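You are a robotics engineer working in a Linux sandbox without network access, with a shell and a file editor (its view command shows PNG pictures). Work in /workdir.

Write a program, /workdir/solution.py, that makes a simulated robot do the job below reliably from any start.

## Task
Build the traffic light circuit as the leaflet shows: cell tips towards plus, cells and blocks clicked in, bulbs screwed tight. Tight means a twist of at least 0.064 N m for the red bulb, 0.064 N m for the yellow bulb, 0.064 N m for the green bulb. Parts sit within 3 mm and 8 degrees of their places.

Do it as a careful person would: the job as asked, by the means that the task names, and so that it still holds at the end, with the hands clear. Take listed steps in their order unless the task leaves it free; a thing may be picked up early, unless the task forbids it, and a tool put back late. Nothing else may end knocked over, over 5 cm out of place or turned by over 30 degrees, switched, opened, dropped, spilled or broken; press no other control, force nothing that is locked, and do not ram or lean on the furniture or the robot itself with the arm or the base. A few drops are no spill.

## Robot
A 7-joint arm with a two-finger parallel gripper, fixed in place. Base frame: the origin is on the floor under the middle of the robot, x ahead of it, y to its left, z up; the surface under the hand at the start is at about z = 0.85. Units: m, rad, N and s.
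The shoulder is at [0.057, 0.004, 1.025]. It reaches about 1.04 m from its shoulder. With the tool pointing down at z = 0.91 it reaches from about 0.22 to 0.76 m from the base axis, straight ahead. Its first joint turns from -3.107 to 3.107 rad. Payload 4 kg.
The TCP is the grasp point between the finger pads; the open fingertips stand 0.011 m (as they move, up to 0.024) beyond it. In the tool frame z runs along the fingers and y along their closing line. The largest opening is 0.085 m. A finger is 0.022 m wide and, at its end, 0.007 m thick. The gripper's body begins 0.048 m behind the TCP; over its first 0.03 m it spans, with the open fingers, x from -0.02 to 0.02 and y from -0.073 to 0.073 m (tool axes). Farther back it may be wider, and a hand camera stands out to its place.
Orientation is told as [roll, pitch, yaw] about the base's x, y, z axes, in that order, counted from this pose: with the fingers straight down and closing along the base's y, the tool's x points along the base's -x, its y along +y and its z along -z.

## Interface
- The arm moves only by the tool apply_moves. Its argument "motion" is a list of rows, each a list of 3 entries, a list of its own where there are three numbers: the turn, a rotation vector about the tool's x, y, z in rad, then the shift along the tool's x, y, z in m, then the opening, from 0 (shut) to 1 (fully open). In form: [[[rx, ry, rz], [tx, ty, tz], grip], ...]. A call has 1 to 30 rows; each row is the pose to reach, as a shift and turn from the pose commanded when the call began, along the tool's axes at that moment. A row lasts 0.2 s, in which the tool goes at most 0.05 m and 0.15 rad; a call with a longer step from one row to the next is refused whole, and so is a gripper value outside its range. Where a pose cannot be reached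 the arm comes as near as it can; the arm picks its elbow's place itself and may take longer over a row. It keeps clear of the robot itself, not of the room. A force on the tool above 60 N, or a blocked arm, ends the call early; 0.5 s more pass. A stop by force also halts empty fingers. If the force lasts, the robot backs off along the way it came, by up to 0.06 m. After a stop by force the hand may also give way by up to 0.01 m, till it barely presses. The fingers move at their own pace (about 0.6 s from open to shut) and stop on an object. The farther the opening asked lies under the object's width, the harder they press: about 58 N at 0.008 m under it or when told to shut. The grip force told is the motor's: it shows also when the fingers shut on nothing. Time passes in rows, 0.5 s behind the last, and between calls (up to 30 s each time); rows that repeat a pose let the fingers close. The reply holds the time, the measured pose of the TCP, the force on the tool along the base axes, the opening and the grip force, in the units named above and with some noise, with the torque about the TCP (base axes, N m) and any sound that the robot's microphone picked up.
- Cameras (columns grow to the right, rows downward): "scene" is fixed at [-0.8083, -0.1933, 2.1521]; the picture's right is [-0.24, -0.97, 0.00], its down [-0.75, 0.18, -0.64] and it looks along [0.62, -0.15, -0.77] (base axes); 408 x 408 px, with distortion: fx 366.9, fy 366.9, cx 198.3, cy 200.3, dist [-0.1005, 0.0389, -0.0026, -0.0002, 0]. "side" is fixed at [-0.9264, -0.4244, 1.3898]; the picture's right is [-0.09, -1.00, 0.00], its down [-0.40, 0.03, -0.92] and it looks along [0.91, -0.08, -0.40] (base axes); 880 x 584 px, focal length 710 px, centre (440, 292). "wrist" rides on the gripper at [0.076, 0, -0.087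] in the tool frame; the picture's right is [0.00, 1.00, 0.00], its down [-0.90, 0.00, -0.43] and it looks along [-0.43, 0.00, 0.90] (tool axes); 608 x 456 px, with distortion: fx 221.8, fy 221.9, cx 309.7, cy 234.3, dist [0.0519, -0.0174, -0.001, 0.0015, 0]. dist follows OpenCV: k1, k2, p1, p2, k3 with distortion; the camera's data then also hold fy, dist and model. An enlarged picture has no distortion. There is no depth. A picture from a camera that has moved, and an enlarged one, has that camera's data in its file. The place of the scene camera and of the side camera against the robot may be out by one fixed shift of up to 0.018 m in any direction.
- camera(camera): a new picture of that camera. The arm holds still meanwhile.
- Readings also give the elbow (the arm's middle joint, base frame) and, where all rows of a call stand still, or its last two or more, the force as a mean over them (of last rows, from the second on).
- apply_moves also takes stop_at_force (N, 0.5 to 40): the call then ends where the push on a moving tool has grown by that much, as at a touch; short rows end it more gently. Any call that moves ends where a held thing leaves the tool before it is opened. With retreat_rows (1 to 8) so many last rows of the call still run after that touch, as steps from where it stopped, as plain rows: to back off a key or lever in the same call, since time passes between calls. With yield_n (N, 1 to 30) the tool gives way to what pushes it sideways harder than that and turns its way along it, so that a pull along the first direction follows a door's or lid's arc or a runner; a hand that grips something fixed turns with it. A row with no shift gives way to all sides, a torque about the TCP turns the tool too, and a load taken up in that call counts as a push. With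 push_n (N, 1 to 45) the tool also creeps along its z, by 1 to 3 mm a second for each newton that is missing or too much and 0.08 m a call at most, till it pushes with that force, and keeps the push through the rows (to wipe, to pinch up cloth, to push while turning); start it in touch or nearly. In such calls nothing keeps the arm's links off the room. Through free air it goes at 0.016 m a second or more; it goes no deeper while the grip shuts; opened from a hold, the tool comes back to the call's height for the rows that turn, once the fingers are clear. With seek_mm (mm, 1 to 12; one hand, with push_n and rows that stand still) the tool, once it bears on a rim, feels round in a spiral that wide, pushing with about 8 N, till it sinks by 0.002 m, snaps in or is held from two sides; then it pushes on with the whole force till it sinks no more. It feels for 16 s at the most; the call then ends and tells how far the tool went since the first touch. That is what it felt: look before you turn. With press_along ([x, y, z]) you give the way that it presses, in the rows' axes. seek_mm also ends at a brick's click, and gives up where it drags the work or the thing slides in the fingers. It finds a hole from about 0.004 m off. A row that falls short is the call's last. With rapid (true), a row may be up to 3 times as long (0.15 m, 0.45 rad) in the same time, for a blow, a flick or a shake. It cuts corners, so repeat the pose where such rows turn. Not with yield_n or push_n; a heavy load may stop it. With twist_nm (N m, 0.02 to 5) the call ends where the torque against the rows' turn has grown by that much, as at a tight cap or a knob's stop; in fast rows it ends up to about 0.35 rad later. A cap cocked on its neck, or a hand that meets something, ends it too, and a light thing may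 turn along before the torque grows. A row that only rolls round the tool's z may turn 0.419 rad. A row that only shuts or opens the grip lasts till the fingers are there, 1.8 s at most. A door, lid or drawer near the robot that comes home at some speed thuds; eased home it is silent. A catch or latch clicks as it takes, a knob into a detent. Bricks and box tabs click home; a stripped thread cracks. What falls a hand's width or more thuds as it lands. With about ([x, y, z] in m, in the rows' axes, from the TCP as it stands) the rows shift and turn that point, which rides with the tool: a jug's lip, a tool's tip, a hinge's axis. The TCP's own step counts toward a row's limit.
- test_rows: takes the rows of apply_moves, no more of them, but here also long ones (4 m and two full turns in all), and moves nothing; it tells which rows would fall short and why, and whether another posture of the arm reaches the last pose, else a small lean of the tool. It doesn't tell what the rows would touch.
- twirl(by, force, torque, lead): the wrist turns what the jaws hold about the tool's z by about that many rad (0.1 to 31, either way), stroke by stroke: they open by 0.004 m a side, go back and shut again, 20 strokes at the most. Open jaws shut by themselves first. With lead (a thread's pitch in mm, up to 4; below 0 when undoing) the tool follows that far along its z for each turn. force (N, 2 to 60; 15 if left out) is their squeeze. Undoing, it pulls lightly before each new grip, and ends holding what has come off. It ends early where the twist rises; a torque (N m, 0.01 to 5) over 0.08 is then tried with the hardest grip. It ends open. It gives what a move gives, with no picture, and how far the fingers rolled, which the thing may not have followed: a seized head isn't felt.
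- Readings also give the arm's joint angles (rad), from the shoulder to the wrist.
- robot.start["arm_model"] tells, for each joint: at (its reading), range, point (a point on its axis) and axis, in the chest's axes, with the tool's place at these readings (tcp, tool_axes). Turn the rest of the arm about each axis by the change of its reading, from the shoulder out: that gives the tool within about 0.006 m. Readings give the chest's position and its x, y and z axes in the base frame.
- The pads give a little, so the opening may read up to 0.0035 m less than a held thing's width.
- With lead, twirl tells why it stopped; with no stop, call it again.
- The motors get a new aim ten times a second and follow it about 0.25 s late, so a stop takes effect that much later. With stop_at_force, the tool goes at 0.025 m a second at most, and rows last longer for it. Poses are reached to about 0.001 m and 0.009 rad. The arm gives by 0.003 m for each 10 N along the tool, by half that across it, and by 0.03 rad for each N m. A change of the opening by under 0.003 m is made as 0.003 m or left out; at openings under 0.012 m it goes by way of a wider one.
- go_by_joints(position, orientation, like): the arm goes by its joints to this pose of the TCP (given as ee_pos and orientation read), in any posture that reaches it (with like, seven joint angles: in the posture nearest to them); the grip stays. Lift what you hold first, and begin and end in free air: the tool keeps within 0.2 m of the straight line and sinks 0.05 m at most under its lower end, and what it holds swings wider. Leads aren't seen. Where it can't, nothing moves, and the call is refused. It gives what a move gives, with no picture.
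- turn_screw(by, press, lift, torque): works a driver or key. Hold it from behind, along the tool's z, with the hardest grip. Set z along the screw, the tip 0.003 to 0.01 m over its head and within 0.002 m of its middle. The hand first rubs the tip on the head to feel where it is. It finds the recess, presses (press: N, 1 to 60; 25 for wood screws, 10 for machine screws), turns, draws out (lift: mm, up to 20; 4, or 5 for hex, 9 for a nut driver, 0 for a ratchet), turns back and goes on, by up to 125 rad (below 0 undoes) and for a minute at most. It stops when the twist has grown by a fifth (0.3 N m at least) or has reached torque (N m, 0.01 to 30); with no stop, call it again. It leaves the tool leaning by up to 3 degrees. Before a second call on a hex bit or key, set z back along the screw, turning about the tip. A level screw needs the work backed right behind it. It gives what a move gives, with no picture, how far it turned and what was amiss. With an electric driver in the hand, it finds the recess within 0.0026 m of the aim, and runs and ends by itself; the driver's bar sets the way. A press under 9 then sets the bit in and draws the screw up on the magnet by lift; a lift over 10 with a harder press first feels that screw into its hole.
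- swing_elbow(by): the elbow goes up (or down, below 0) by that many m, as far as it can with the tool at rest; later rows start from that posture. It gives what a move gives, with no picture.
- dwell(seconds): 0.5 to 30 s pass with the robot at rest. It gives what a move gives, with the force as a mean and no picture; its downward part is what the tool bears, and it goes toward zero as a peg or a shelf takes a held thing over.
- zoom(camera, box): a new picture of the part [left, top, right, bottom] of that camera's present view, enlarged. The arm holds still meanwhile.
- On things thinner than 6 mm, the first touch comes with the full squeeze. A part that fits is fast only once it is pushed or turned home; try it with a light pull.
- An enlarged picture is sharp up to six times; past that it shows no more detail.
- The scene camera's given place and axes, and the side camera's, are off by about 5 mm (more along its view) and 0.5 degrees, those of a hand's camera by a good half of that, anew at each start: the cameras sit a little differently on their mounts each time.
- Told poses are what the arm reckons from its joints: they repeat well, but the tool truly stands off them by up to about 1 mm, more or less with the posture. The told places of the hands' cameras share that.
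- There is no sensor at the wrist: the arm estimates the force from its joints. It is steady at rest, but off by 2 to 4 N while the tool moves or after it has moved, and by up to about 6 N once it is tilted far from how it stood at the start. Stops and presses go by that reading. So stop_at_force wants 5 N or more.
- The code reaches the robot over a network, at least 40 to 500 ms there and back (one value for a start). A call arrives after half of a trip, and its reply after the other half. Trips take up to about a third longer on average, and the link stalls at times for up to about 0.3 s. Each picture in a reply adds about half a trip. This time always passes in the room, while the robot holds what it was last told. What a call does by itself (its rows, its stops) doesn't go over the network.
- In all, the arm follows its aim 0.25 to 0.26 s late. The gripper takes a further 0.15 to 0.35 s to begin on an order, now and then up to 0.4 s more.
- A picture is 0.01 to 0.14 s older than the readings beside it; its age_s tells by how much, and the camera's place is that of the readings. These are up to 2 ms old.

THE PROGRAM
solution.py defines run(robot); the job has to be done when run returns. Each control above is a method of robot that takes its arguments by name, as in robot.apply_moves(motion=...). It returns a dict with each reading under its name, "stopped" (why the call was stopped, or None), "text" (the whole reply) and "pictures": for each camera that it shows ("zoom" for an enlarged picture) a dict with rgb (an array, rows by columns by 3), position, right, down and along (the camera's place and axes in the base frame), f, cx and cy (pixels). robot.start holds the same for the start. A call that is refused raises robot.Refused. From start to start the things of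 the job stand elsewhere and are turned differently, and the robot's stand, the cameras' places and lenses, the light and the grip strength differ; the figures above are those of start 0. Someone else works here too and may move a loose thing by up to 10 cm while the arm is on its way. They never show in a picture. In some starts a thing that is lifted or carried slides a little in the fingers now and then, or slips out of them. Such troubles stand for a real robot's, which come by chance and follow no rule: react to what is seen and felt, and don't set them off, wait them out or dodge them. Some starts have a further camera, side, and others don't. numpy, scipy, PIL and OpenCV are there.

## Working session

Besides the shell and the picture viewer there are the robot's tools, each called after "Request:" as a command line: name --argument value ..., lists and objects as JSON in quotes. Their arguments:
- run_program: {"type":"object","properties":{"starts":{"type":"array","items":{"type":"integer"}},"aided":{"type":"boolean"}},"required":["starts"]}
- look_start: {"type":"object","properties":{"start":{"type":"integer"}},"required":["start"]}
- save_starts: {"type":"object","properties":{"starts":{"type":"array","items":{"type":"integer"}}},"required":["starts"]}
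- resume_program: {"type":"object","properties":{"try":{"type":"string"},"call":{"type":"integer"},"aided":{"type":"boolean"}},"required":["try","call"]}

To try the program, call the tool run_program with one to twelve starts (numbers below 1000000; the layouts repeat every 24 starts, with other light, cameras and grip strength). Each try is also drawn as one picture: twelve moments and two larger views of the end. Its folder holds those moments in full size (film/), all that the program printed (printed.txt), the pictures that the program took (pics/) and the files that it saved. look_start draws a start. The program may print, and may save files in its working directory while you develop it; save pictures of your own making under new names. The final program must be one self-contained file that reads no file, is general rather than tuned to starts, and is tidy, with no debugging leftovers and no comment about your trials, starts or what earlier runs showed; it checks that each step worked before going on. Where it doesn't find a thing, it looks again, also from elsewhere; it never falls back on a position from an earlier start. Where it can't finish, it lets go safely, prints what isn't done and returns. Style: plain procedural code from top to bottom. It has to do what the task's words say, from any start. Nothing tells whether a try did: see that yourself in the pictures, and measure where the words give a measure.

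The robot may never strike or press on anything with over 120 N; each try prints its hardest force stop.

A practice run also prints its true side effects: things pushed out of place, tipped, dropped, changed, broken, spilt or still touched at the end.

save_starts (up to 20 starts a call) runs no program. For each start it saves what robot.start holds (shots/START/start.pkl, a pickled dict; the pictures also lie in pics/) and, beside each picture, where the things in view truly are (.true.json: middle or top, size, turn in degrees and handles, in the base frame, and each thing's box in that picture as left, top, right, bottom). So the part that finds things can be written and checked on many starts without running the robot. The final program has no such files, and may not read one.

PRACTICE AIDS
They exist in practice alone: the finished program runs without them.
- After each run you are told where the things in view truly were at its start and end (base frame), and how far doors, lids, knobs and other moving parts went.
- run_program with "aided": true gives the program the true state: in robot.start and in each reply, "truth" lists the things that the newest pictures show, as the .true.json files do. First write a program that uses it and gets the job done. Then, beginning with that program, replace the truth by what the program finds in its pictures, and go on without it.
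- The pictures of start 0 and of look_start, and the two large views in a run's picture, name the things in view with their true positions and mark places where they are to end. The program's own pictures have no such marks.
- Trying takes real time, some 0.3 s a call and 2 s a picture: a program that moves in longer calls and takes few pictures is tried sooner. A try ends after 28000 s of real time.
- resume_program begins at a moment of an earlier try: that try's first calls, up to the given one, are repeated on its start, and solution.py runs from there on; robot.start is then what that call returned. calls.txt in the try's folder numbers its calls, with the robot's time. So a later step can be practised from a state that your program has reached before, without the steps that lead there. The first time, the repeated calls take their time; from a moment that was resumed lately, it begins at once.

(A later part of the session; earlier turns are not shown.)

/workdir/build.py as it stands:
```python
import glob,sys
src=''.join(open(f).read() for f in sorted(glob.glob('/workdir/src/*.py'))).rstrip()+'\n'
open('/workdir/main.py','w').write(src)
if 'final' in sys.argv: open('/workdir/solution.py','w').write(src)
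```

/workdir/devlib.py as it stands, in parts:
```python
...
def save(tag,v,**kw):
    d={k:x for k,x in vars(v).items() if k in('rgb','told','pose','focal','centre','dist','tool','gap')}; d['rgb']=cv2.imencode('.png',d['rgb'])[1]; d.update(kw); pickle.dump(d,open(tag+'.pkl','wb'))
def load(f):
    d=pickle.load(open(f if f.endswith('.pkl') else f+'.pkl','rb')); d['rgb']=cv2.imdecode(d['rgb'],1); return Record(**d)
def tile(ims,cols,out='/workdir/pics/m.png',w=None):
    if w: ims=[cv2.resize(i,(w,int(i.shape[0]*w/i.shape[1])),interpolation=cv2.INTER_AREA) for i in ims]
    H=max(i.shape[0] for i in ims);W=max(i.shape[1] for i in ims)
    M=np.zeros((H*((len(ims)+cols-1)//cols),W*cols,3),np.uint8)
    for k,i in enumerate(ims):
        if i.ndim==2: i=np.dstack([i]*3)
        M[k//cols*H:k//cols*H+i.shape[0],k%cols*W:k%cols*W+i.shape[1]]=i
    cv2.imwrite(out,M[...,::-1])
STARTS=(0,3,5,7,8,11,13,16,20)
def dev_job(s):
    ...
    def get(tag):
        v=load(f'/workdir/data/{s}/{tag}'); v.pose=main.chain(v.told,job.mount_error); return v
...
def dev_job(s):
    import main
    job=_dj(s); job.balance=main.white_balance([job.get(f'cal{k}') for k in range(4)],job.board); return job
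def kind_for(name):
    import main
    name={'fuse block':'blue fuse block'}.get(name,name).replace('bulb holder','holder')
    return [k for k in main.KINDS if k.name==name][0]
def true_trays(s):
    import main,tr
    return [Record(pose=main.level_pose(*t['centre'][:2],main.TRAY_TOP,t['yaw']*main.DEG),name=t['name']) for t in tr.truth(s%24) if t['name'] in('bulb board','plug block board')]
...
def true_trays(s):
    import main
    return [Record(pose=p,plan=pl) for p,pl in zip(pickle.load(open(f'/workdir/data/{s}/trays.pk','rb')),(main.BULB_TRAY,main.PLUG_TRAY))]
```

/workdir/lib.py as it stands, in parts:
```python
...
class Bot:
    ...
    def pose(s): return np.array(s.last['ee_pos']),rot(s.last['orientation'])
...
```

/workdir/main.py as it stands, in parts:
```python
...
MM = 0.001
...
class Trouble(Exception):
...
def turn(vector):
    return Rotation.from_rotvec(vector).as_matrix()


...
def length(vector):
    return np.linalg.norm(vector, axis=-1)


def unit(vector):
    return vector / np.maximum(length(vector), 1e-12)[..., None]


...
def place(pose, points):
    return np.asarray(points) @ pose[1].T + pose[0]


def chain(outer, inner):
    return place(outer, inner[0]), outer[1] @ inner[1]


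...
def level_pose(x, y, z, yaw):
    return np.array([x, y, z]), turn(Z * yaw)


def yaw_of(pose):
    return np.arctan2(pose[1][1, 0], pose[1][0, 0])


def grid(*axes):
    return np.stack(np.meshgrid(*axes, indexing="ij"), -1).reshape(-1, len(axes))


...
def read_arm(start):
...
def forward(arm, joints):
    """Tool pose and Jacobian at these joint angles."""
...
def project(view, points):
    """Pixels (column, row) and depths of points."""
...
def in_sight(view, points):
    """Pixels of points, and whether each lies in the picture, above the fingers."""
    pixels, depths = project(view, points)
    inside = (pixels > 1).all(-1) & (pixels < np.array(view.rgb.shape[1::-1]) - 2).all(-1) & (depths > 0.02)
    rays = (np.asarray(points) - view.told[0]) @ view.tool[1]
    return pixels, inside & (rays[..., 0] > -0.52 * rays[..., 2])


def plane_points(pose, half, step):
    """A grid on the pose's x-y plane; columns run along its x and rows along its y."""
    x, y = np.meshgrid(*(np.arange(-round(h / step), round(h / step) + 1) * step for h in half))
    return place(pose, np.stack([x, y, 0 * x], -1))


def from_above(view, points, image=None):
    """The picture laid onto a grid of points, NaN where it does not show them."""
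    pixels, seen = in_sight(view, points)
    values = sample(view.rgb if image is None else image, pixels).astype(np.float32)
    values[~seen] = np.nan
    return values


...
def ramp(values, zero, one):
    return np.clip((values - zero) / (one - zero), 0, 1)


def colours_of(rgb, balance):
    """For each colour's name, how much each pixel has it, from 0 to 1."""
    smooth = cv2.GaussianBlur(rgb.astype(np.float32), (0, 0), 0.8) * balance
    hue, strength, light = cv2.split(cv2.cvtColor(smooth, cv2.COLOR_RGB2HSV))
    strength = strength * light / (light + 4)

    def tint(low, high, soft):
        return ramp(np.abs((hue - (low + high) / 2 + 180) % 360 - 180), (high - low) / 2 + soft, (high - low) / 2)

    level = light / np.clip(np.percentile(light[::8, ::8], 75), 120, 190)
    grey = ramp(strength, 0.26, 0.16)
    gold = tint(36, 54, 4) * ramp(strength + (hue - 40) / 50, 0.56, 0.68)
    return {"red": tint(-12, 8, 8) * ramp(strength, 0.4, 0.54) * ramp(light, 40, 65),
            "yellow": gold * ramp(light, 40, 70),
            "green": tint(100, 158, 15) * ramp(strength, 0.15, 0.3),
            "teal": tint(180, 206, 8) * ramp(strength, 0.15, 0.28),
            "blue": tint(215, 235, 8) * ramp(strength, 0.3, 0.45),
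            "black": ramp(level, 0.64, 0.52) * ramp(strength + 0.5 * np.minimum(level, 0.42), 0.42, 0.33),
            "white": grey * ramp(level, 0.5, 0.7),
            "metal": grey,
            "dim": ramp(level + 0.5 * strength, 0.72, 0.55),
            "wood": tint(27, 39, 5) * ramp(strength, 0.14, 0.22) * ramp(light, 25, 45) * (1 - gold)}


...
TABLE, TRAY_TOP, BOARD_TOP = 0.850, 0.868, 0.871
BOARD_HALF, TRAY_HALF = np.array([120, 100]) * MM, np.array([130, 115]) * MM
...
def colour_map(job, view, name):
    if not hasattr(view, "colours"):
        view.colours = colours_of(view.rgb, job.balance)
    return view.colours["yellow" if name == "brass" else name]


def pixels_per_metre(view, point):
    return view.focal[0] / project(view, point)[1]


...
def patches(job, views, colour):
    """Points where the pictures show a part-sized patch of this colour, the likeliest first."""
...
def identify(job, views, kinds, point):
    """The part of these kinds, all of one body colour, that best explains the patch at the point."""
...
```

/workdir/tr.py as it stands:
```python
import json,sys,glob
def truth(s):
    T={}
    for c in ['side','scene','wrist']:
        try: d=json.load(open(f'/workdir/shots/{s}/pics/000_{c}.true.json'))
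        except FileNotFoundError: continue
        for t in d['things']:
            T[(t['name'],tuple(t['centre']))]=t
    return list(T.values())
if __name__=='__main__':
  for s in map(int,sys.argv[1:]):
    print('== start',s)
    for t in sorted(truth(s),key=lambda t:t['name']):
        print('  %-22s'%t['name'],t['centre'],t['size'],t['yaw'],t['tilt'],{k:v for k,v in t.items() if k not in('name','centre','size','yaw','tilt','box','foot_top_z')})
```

```bash
cd /workdir && cat > src/60_room.py <<'E'
# ---------------------------------------------------------------- what stands in the way

CELL_SIZE, MAP_HALF, TALLEST = 2.5 * MM, 1.15, 0.36
LEVELS = TABLE + np.r_[np.arange(1, 60, 5), np.arange(60, 160, 10), np.arange(160, 361, 25)] * MM


def map_cells(points):
    """Column and row of the map under each point, with fractions."""
    return (points[..., :2] + MAP_HALF) / CELL_SIZE


def box_corners(pose, low, high):
    return place(pose, grid(*zip(low, high)))


def hull_of(pixels):
    return cv2.convexHull(np.clip(np.rint(pixels), -9000, 9000).astype(np.int32))


def bare_pixels(job, view):
    """1 where the picture shows the table, a tray, the board or a known part."""
    bare = (colour_map(job, view, "wood") > 0.5).astype(np.uint8)
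    known = np.zeros_like(bare)
    shapes = [box_corners(job.board, (*-BOARD_HALF, -0.02), (*BOARD_HALF, 0))]
    shapes += [box_corners(tray.pose, (*-TRAY_HALF, -0.018), (*TRAY_HALF, 0)) for tray in job.trays]
    shapes += [place(part.pose, piece.points) for part in job.parts for piece in part.kind.pieces]
    for shape in shapes:
        pixels, depths = project(view, shape)
        if depths.min() > 0.03 and np.abs(pixels).max() < 1500:
            cv2.fillConvexPoly(known, hull_of(pixels), 1)
    spill = 2 * int(3.5 * MM * pixels_per_metre(view, view.pose[0] + 0.45 * view.pose[1][:, 2])) + 3
    return cv2.morphologyEx(bare | cv2.dilate(known, np.ones((spill, spill))), cv2.MORPH_OPEN, np.ones((3, 3)))


def map_clutter(job, views):
    """Heights that things unknown may have: the lowest level at which a picture sees past them."""
    count = int(2 * MAP_HALF / CELL_SIZE)
    cells = grid(np.arange(count), np.arange(count))[:, ::-1] * CELL_SIZE - MAP_HALF
    masks = [bare_pixels(job, view) for view in views]
    heights = np.full(len(cells), TABLE + TALLEST, np.float32)
    open_cells = np.flatnonzero(length(cells - job.board[0][:2]) < 0.95)
    for level in LEVELS:
        points = np.c_[cells[open_cells], np.full(len(open_cells), level)]
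        votes, looks = np.zeros((2, len(points)))
        for view, mask in zip(views, masks):
            pixels, seen = in_sight(view, points)
            columns, rows = np.rint(pixels[seen]).astype(int).T
            votes[seen] += mask[rows, columns]
            looks += seen
        free = votes >= np.clip(looks / 2, 1, 2)
        heights[open_cells[free]] = level if level > LEVELS[0] else TABLE
        open_cells = open_cells[~free]
        if level == LEVELS[0]:
            bare = cv2.morphologyEx((heights == TABLE).reshape(count, count).astype(np.uint8), cv2.MORPH_OPEN, np.ones((7, 7)))
            _, labels = cv2.connectedComponents(bare)
            column, row = map_cells(job.board[0]).astype(int)
            top = cv2.fillConvexPoly(0 * bare, hull_of(np.argwhere(labels == labels[row, column])[:, ::-1]), 1)
            heights[top.ravel() == 0] = TABLE - 0.1
            open_cells = open_cells[top.ravel()[open_cells] > 0]
    return heights.reshape(count, count)


E
python3 build.py; cat >> devlib.py <<'E'
def dev_full(s):
    job=dev_job(s); job.trays=true_trays(s); P=pickle.load(open(f'/workdir/data/{s}/poses.pk','rb'))
    job.parts=[Record(kind=kind_for(load(f'/workdir/data/{s}/p{i:02d}_0').truth['name']),pose=P[s,i]) for i in range(12)]
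    return job
def show_heights(job,H,top=0.2,half=(0.75,0.42),step=0.0016):
    import main
    y=main.yaw_of(job.trays[0].pose)
    P=main.plane_points(main.level_pose(*(job.board[0]+0.1*job.trays[0].pose[1][:,1])[:2],0,y),half,step)
    h=cv2.remap(H,main.map_cells(P).astype(np.float32),None,cv2.INTER_NEAREST)[::-1]-main.TABLE
    im=cv2.applyColorMap((np.clip(h/top,0,1)*255).astype(np.uint8),cv2.COLORMAP_TURBO)[...,::-1].copy(); im[np.abs(h)<1e-4]=200; im[h<-0.01]=90
    return im
E
rm -f pics/m.png; python3 - <<'E'
from devlib import *
from main import *
import time
ims=[]
for s in (0,5,13,16):
    job=dev_full(s); V=[job.get(f'sv{k}') for k in range(10)]; t0=time.time()
    H=map_clutter(job,V); print(time.time()-t0); ims.append(show_heights(job,H))
tile(ims,2)
E
```

```text
2.074394941329956
2.0050783157348633
2.046254873275757
1.545036792755127
```

View /workdir/pics/m.png

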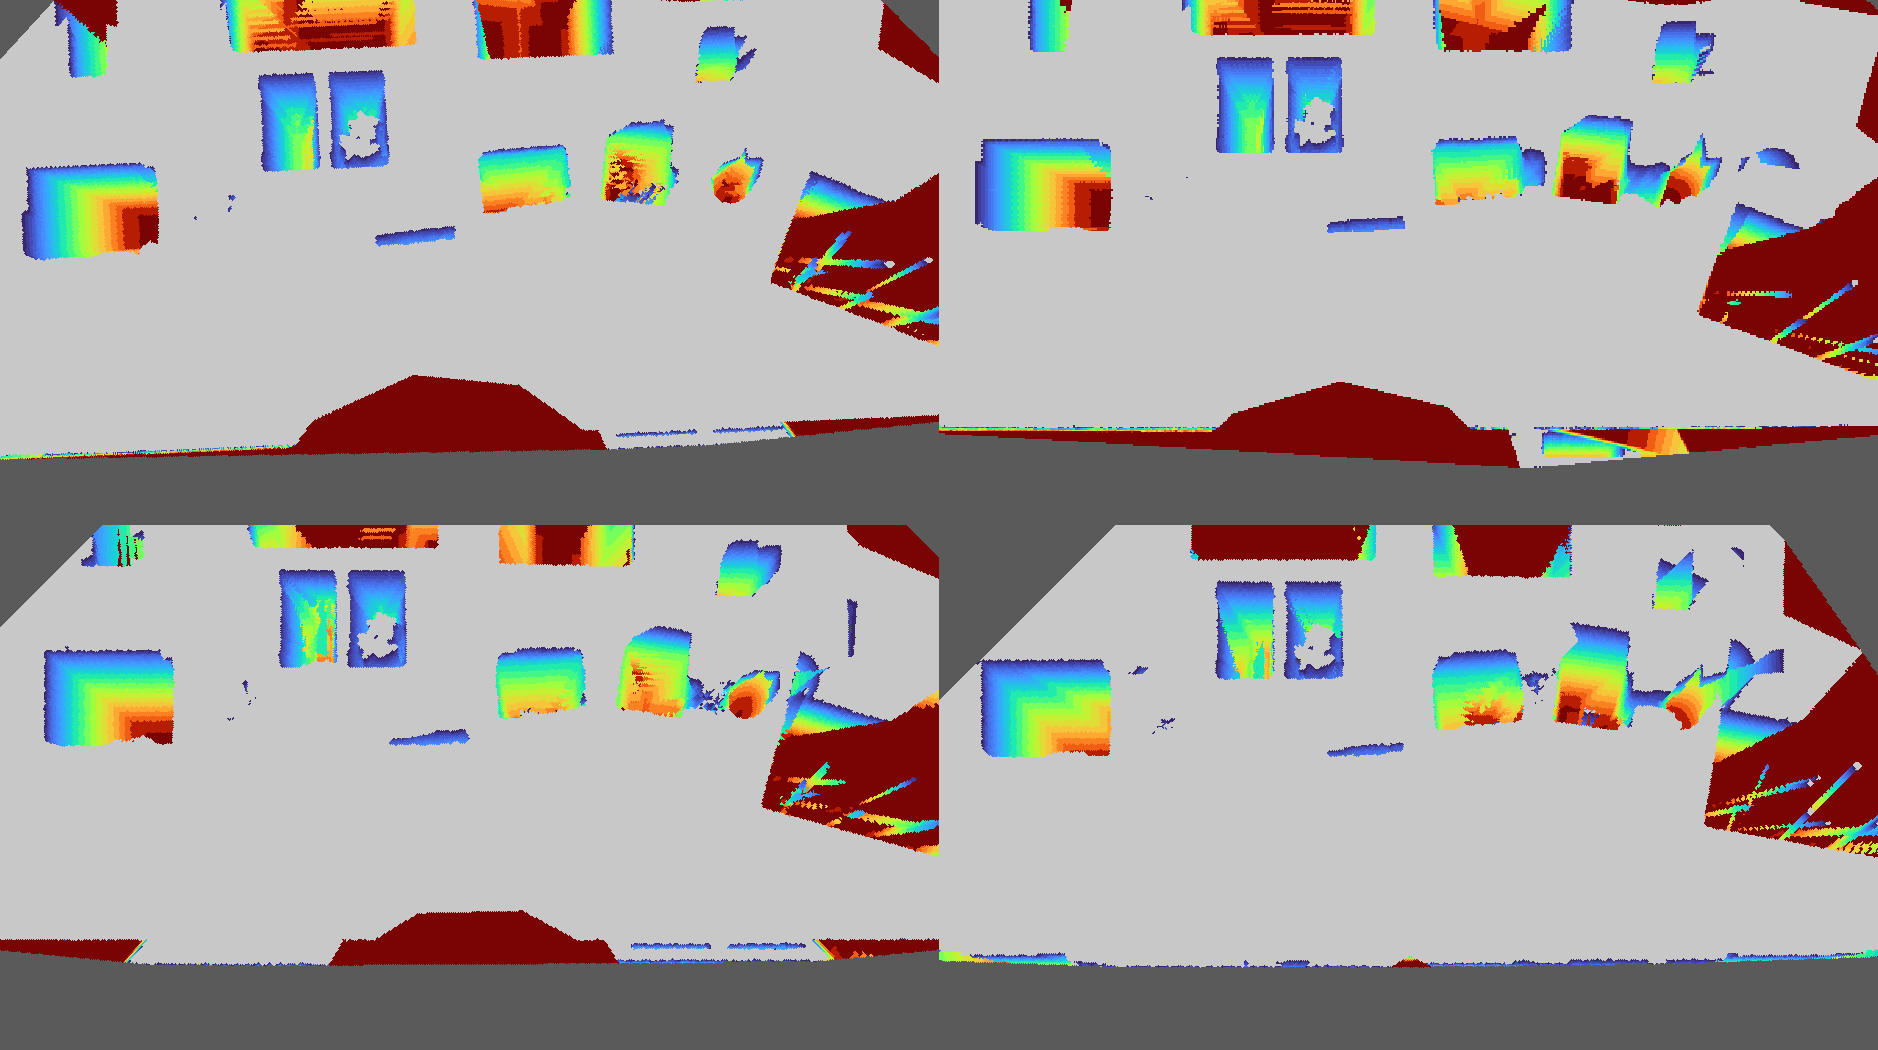

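```bash
cd /workdir && python3 - <<'E'
s=open('src/35_colours.py').read()
s=s.replace('''            "wood": tint''','''            "table": tint(29.5, 41, 3) * ramp(strength, 0.1, 0.16) * ramp(strength, 0.54, 0.46),
            "wood": tint''')
open('src/35_colours.py','w').write(s)
s=open('src/60_room.py').read()
s=s.replace('''(colour_map(job, view, "wood") > 0.5)''','''(colour_map(job, view, "table") > 0.5)''')
s=s.replace('''    return heights.reshape(count, count)
''','''    return cut_to_tops(views, heights.reshape(count, count))


def cut_to_tops(views, heights):
    """Lowers each thing to the highest level at which the pictures agree on its edges."""
    tones = [np.log(cv2.GaussianBlur(view.rgb, (0, 0), 1.0).astype(np.float32) + 25) for view in views]
    labels, _ = ndimage.label(cv2.dilate((heights > TABLE).astype(np.uint8), np.ones((3, 3))))
    for label, box in enumerate(ndimage.find_objects(labels), 1):
        box = tuple(slice(max(side.start - 6, 0), side.stop + 6) for side in box)
        mine, patch = labels[box] == label, heights[box]
        rows, columns = np.indices(heights.shape)[(slice(None), *box)] * CELL_SIZE - MAP_HALF
        top = TABLE
        for level in LEVELS[(LEVELS < patch[mine].max()) & (LEVELS < TABLE + 0.15)]:
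            points = np.stack([columns, rows, np.full(rows.shape, level)], -1)
            layers = np.array([from_above(view, points, tone) for view, tone in zip(views, tones)])
            slopes = np.concatenate(np.gradient(layers, axis=(1, 2)), -1)
            looks = np.isfinite(slopes).all(-1).sum(0)
            slopes = np.nan_to_num(slopes)
            slopes /= length(slopes)[..., None] + 0.05
            agreed = cv2.blur(length(slopes.sum(0)) / np.maximum(looks, 3), (3, 3)) > 0.5
            count = (agreed & mine & (patch > level)).sum()
            top = level if count >= 12 else top
            if DEBUG and mine.sum()>300: print(count,end=' ')
        if DEBUG and mine.sum()>300: print('<-',round(columns[mine].mean(),2),round(rows[mine].mean(),2),round(top-TABLE,3))
        if top < TABLE + 0.11:
            patch[mine] = np.minimum(patch[mine], top + 8 * MM)
    return heights
DEBUG=1
''')
open('src/60_room.py','w').write(s)
E
python3 build.py; rm -f pics/m.png; python3 - <<'E'
from devlib import *
from main import *
import time,main
ims=[]
for s in (0,5,13,16):
    job=dev_full(s); V=[job.get(f'sv{k}') for k in range(10)]; t0=time.time(); main.DEBUG=s==13
    H=map_clutter(job,V); print(time.time()-t0); ims.append(show_heights(job,H))
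tile(ims,2)
E
```

```text
14.110710144042969
8.28357219696045
14 3 0 2 1 0 4 6 7 3 3 3 0 0 2 0 0 0 0 0 0 <- 0.19 -1.07 0.001
253 158 83 175 170 37 0 0 0 0 0 0 0 0 0 0 0 0 0 0 0 <- 0.52 -1.03 0.026
390 247 217 282 397 511 584 607 627 659 656 649 628 528 404 187 109 88 173 12 27 <- -0.05 -0.88 0.14
282 265 276 313 122 39 38 31 30 19 15 5 1 3 0 2 3 0 0 0 0 <- 0.69 -0.84 0.051
62 88 79 60 38 77 88 55 29 34 76 84 86 121 66 28 12 0 0 <- 0.37 -0.93 0.1
0 0 0 0 0 0 0 0 0 0 0 0 0 0 0 0 0 0 0 0 0 <- 0.95 -0.84 0.0
233 192 137 85 30 36 45 46 53 51 28 15 4 0 0 0 0 0 0 0 0 <- -0.24 -0.67 0.056
5 1 7 10 11 4 7 8 11 17 19 25 29 71 80 71 172 254 311 256 122 <- 0.22 -0.79 0.14
119 123 93 59 51 42 37 29 39 56 87 115 154 659 1131 190 30 8 16 29 17 <- 0.35 -0.7 0.14
454 471 549 529 617 620 537 397 146 0 0 0 0 0 0 0 0 0 0 0 0 <- 0.95 -0.59 0.041
30 37 50 43 48 24 13 46 62 230 711 1008 575 17 5 1 0 0 0 0 0 <- 0.49 -0.56 0.07
0 0 0 0 0 0 0 0 0 0 0 0 0 0 0 0 0 0 0 0 0 <- 0.23 -0.21 0.0
527 761 397 53 3 0 0 0 0 0 0 0 0 0 0 <- 0.73 -0.45 0.016
884 1261 681 147 71 63 43 38 36 57 41 36 33 47 22 5 23 5 0 0 0 <- 0.81 -0.37 0.1
197 239 255 179 86 20 2 <- 0.53 -0.37 0.026
1 0 0 0 0 0 0 0 0 0 0 0 0 0 0 0 0 0 0 0 0 <- 1.11 -0.24 0.0
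145 91 71 73 78 76 90 125 149 346 272 110 19 0 3 0 0 0 0 0 0 <- 0.82 -0.19 0.06
507 641 731 788 801 672 375 167 85 26 1 4 0 0 0 0 17 0 0 0 0 <- 0.95 -0.05 0.1
0 0 0 0 0 0 0 <- 0.51 0.11 0.0
0 0 0 0 0 0 0 0 0 0 0 0 0 <- 1.13 0.17 0.0
398 405 371 329 297 235 153 102 77 64 69 83 95 72 4 0 0 0 0 8 0 <- 0.73 0.3 0.07
11.790218353271484
9.668050050735474
```

View /workdir/pics/m.png

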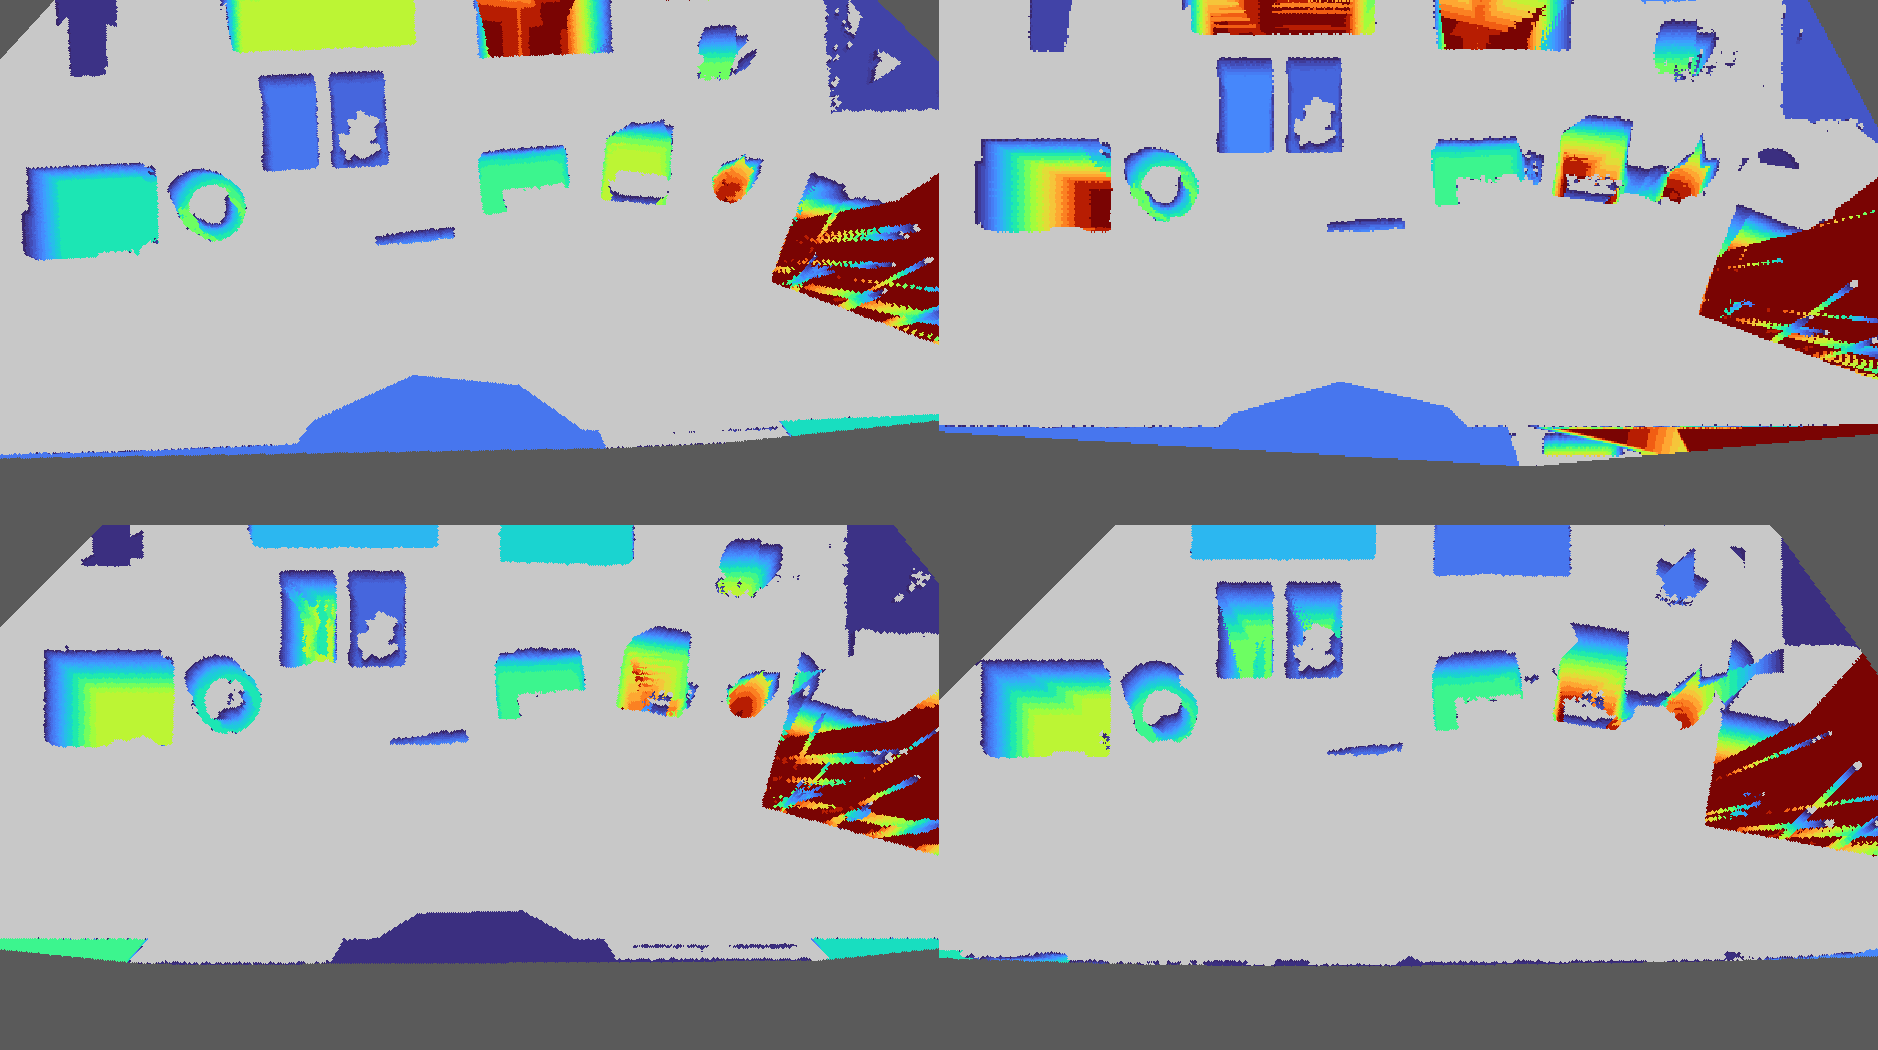

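```bash
cd /workdir && python3 - <<'E'
s=open('src/35_colours.py').read()
s=s.replace('''ramp(strength, 0.1, 0.16) * ramp(strength, 0.54, 0.46)''','''ramp(strength - 0.1 * level, 0.1, 0.16) * ramp(strength, 0.54, 0.46)''')
open('src/35_colours.py','w').write(s)
s=open('src/60_room.py').read()
a=s.index('def cut_to_tops')
s=s[:a]+'''def cut_to_tops(job, views, heights):
    """Lowers each thing to the highest level at which the pictures agree on many of its edges."""
    tones = [np.log(cv2.GaussianBlur(view.rgb[..., 0], (0, 0), 1.0).astype(np.float32) + 25) for view in views]
    labels, _ = ndimage.label(heights > TABLE)
    for label, box in enumerate(ndimage.find_objects(labels), 1):
        box = tuple(slice(max(side.start - 3, 0), side.stop + 3) for side in box)
        mine, patch = labels[box] == label, heights[box]
        rows, columns = np.mgrid[box][:, :len(mine), :mine.shape[1]] * CELL_SIZE - MAP_HALF
        if np.hypot(columns - job.arm.shoulder[0], rows - job.arm.shoulder[1])[mine].min() > 0.9:
            continue
        levels, counts = LEVELS[LEVELS < min(patch[mine].max(), TABLE + 0.15)], []
        for level in levels:
            points = np.stack([columns, rows, np.full(rows.shape, level)], -1)
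            layers = np.array([from_above(view, points, tone) for view, tone in zip(views, tones)])
            slopes = np.stack(np.gradient(layers, axis=(1, 2)), -1)
            looks = np.isfinite(slopes).all(-1).sum(0)
            slopes = np.nan_to_num(slopes / (length(slopes)[..., None] + 0.03))
            agreed = cv2.blur(length(slopes.sum(0)) / np.maximum(looks, 3), (3, 3)) > 0.5
            counts.append((agreed & mine & (patch > level)).sum())
        top = max([TABLE, *levels[np.array(counts) >= max(12, 0.3 * max(counts))]])
        if top < TABLE + 0.11:
            patch[mine] = np.minimum(patch[mine], top + 6 * MM)
    return heights


'''
s=s.replace("    return cut_to_tops(views, heights.reshape(count, count))","    heights = cv2.morphologyEx(heights.reshape(count, count), cv2.MORPH_OPEN, np.ones((2, 2)))\n    return cv2.morphologyEx(cut_to_tops(job, views, heights), cv2.MORPH_CLOSE, np.ones((7, 7)))")
open('src/60_room.py','w').write(s)
E
python3 build.py; rm -f pics/m.png; python3 - <<'E'
from devlib import *
from main import *
import time,main
ims=[]
for s in STARTS:
    job=dev_full(s); V=[job.get(f'sv{k}') for k in range(10)]; t0=time.time()
    H=map_clutter(job,V); print(round(time.time()-t0,1),end=' '); ims.append(show_heights(job,H,step=0.0024))
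tile(ims,3)
E
```

```text
8.5 5.1 5.1 9.3 6.2 5.9 6.0 4.3 7.1 
```

View /workdir/pics/m.png

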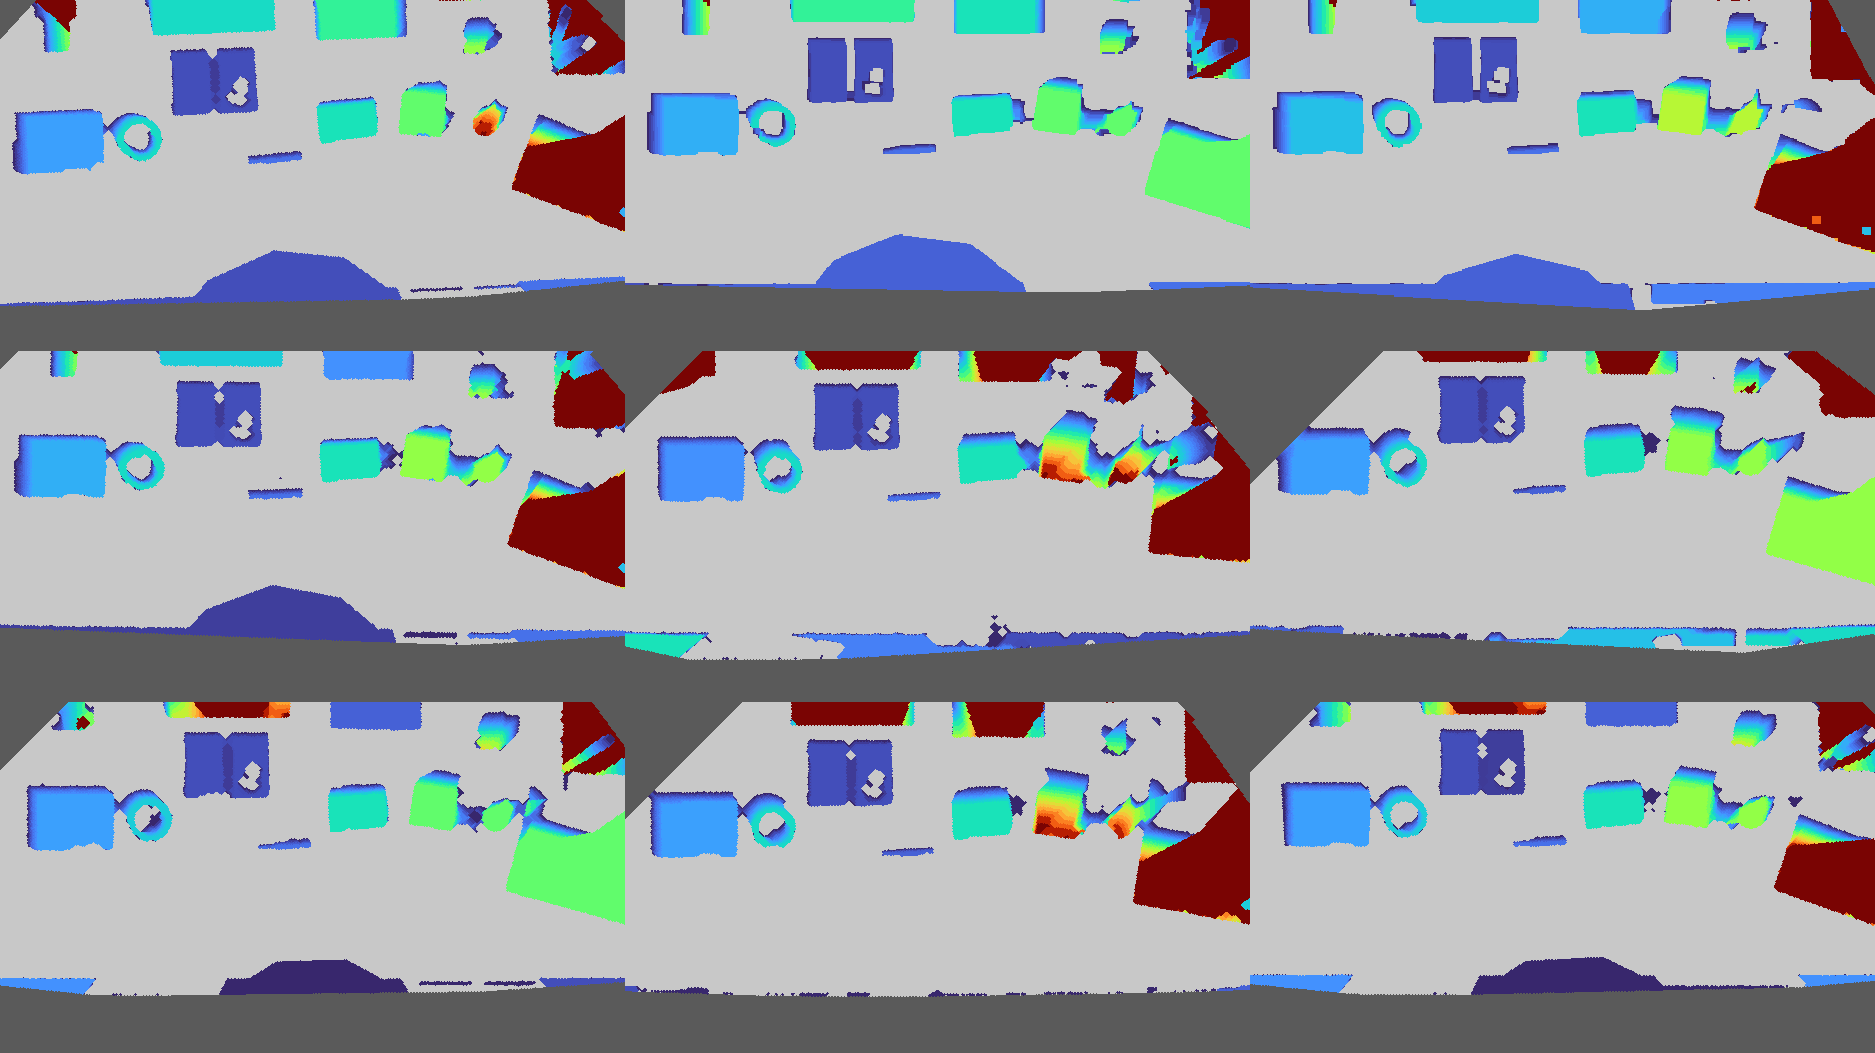

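```bash
cd /workdir && python3 - <<'E'
s=open('src/60_room.py').read()
a=s.index('def map_clutter'); b=s.index('def cut_to_tops')
s=s[:a]+'''def behind_front_edge(job, cells, bare):
    """Which cells lie behind the table's front edge: the longest side of its top that faces the robot."""
    _, labels = cv2.connectedComponents(cv2.morphologyEx(bare.astype(np.uint8), cv2.MORPH_OPEN, np.ones((9, 9))))
    top = labels == np.bincount(labels[labels > 0]).argmax()
    corners = cv2.convexHull(cells[top.ravel()].astype(np.float32))[:, 0]
    sides = np.roll(corners, -1, 0) - corners
    inward = unit(sides)[:, ::-1] * [-1, 1]
    front = (length(sides) * (((corners - job.arm.shoulder[:2]) * inward).sum(1) > 0)).argmax()
    return (cells - corners[front]) @ inward[front] > 12 * MM


def map_clutter(job, views):
    """Heights that things unknown may have: the lowest level at which pictures see past them."""
    count = int(2 * MAP_HALF / CELL_SIZE)
    cells = grid(np.arange(count), np.arange(count))[:, ::-1] * CELL_SIZE - MAP_HALF
    masks = [bare_pixels(job, view) for view in views]
    heights = np.full(len(cells), LEVELS[-1], np.float32)
    left = length(cells - job.board[0][:2]) < 0.8
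    for level in LEVELS:
        points = np.c_[cells[left], np.full(left.sum(), level)]
        votes, looks = np.zeros((2, len(cells)))
        for view, mask in zip(views, masks):
            pixels, seen = in_sight(view, points)
            columns, rows = np.rint(pixels[seen]).astype(int).T
            votes[np.flatnonzero(left)[seen]] += mask[rows, columns]
            looks[np.flatnonzero(left)[seen]] += 1
        free = votes >= np.clip(looks / 2, 1, 2)
        if level == TABLE:
            free |= ~behind_front_edge(job, cells, ((votes == looks) & (looks > 1)).reshape(count, count))
        heights[free] = level
        left &= ~free
    heights = cv2.morphologyEx(heights.reshape(count, count), cv2.MORPH_OPEN, np.ones((3, 3)))
    return cv2.morphologyEx(cut_to_tops(views, heights), cv2.MORPH_CLOSE, np.ones((7, 7)))


'''+s[b:]
s=s.replace('def cut_to_tops(job, views, heights):\n    """Lowers each thing','def cut_to_tops(views, heights):\n    """Lowers each low thing')
s=s.replace('''        rows, columns = np.mgrid[box][:, :len(mine), :mine.shape[1]] * CELL_SIZE - MAP_HALF
        if np.hypot(columns - job.arm.shoulder[0], rows - job.arm.shoulder[1])[mine].min() > 0.9:
            continue
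''','''        if max(mine.shape) * CELL_SIZE > 0.4:
            continue
        rows, columns = np.mgrid[box][:, :len(mine), :mine.shape[1]] * CELL_SIZE - MAP_HALF
''').replace("if top < TABLE + 0.11:","if top < TABLE + 0.065:").replace("labels, _ = ndimage.label(heights > TABLE)","labels, _ = ndimage.label(heights > LEVELS[1] - MM)")
s=s.replace("CELL_SIZE, MAP_HALF, TALLEST = 2.5 * MM, 1.15, 0.36","CELL_SIZE, MAP_HALF = 2.5 * MM, 1.15").replace("np.arange(1, 60, 5)","np.arange(0, 60, 5)")
open('src/60_room.py','w').write(s)
E
python3 build.py; rm -f pics/m.png; python3 - <<'E'
from devlib import *
from main import *
import time,main
ims=[]
for s in STARTS:
    job=dev_full(s); V=[job.get(f'sv{k}') for k in range(10)]; t0=time.time()
    H=map_clutter(job,V); print(round(time.time()-t0,1),end=' '); ims.append(show_heights(job,H,step=0.0032)); np.save(f'data/{s}/H.npy',H)
tile(ims,3)
E
```

```text
3.4 3.2 3.0 3.2 3.0 3.3 3.3 3.0 3.2 
```

View /workdir/pics/m.png

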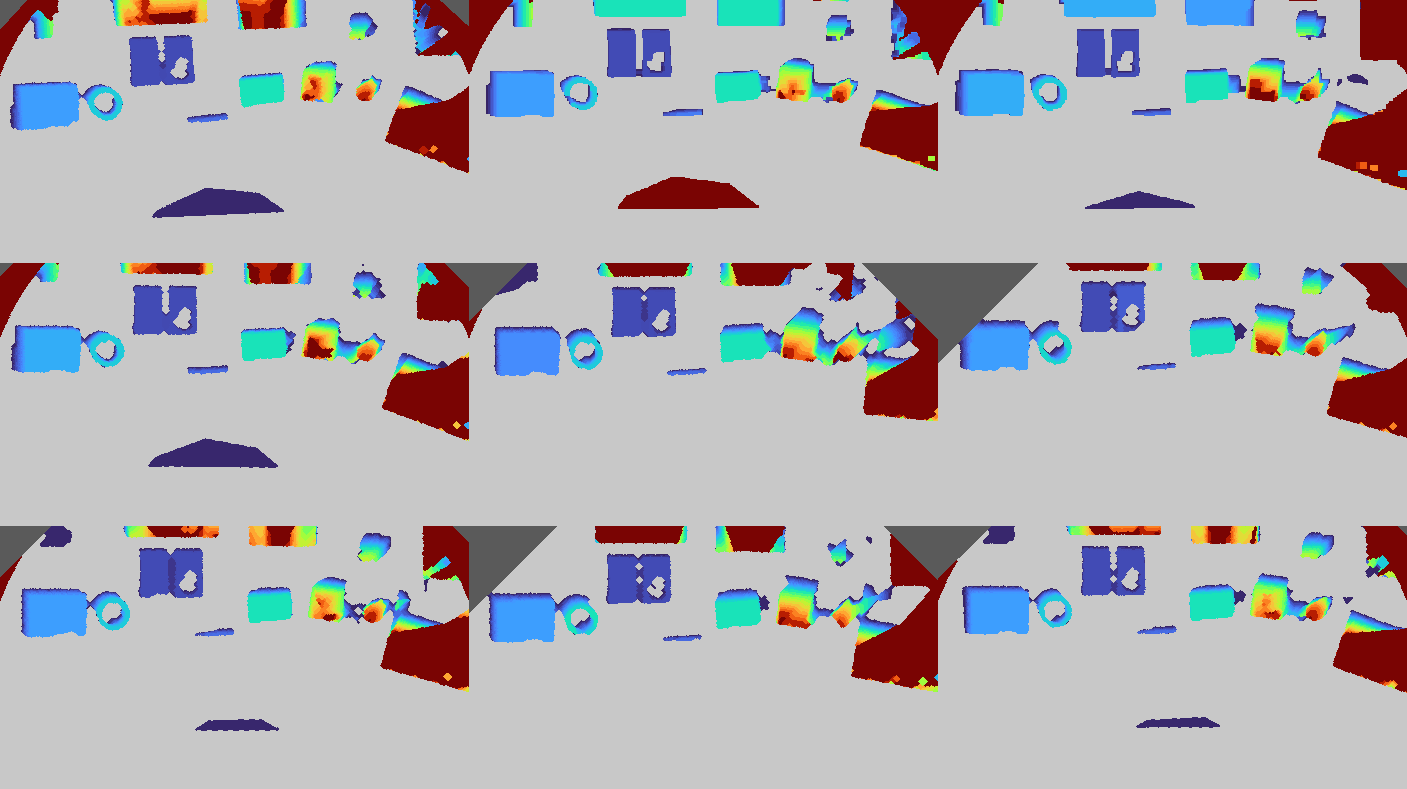

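```bash
cd /workdir
python3 - <<'E'
import pickle,numpy as np
from main import *
import tr
np.set_printoptions(precision=4,suppress=True)
st=pickle.load(open('shots/0/start.pkl','rb')); arm=read_arm(st)
print(arm.at,arm.limits[:,1])
q=np.zeros(7); pose=(np.zeros(3),np.eye(3))
for point,axis,step in zip(arm.points,arm.axes,turn(arm.axes*(q-arm.at)[:,None])):
    print(place(pose,point),pose[1]@axis); pose=chain(pose,(point-step@point,step))
print(forward(arm,q)[0])
from collections import Counter
C=Counter()
for s in range(24):
    for t in tr.truth(s):
        if any(k in t['name'] for k in('holder','block','cell')) and 'board' not in t['name'] and t['tilt']>0 and not(('cell' in t['name']) and t['size'][2]<0.03): C[t['name'].split()[-1],t['tilt']//4*4,t['centre'][2]]+=1
print(sorted(C.items()))
E
grep -n "push_n\|stop_at_force" runs/007_start0/calls.txt | head -8 | cut -c1-200
```

```text
[-2.437  -0.5482 -1.6176  1.4231 -0.5494  1.6706 -2.3914] [3.0543 2.1991 3.0543 2.5307 3.0543 2.042  3.0543]
[ 0.0602 -0.0002  0.8964] [0. 0. 1.]
[ 0.0602 -0.0056  1.0248] [0.0002 1.     0.    ]
[ 0.0602 -0.012   1.2352] [-0.      0.0001 -1.    ]
[ 0.0603 -0.0056  1.4456] [0.0001 1.     0.    ]
[0.0603 0.0008 1.654 ] [-0.      0.0001 -1.    ]
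[0.0603 0.0009 1.7599] [0.0001 1.     0.0001]
[0.0603 0.0011 1.9274] [-0.0001  0.0001 -1.    ]
(array([0.0603, 0.0011, 2.0694]), array([[-1.    , -0.0004, -0.0004],
       [ 0.0004, -1.    , -0.0002],
       [-0.0004, -0.0002,  1.    ]]))
[(('block', 88, 0.862), 31), (('block', 96, 0.864), 1), (('block', 104, 0.865), 3), (('block', 108, 0.865), 9), (('block', 108, 0.866), 1), (('holder', 48, 0.866), 3), (('holder', 52, 0.866), 1), (('holder', 88, 0.862), 16), (('holder', 104, 0.865), 6), (('holder', 104, 0.866), 8), (('holder', 124, 0.871), 2)]
```

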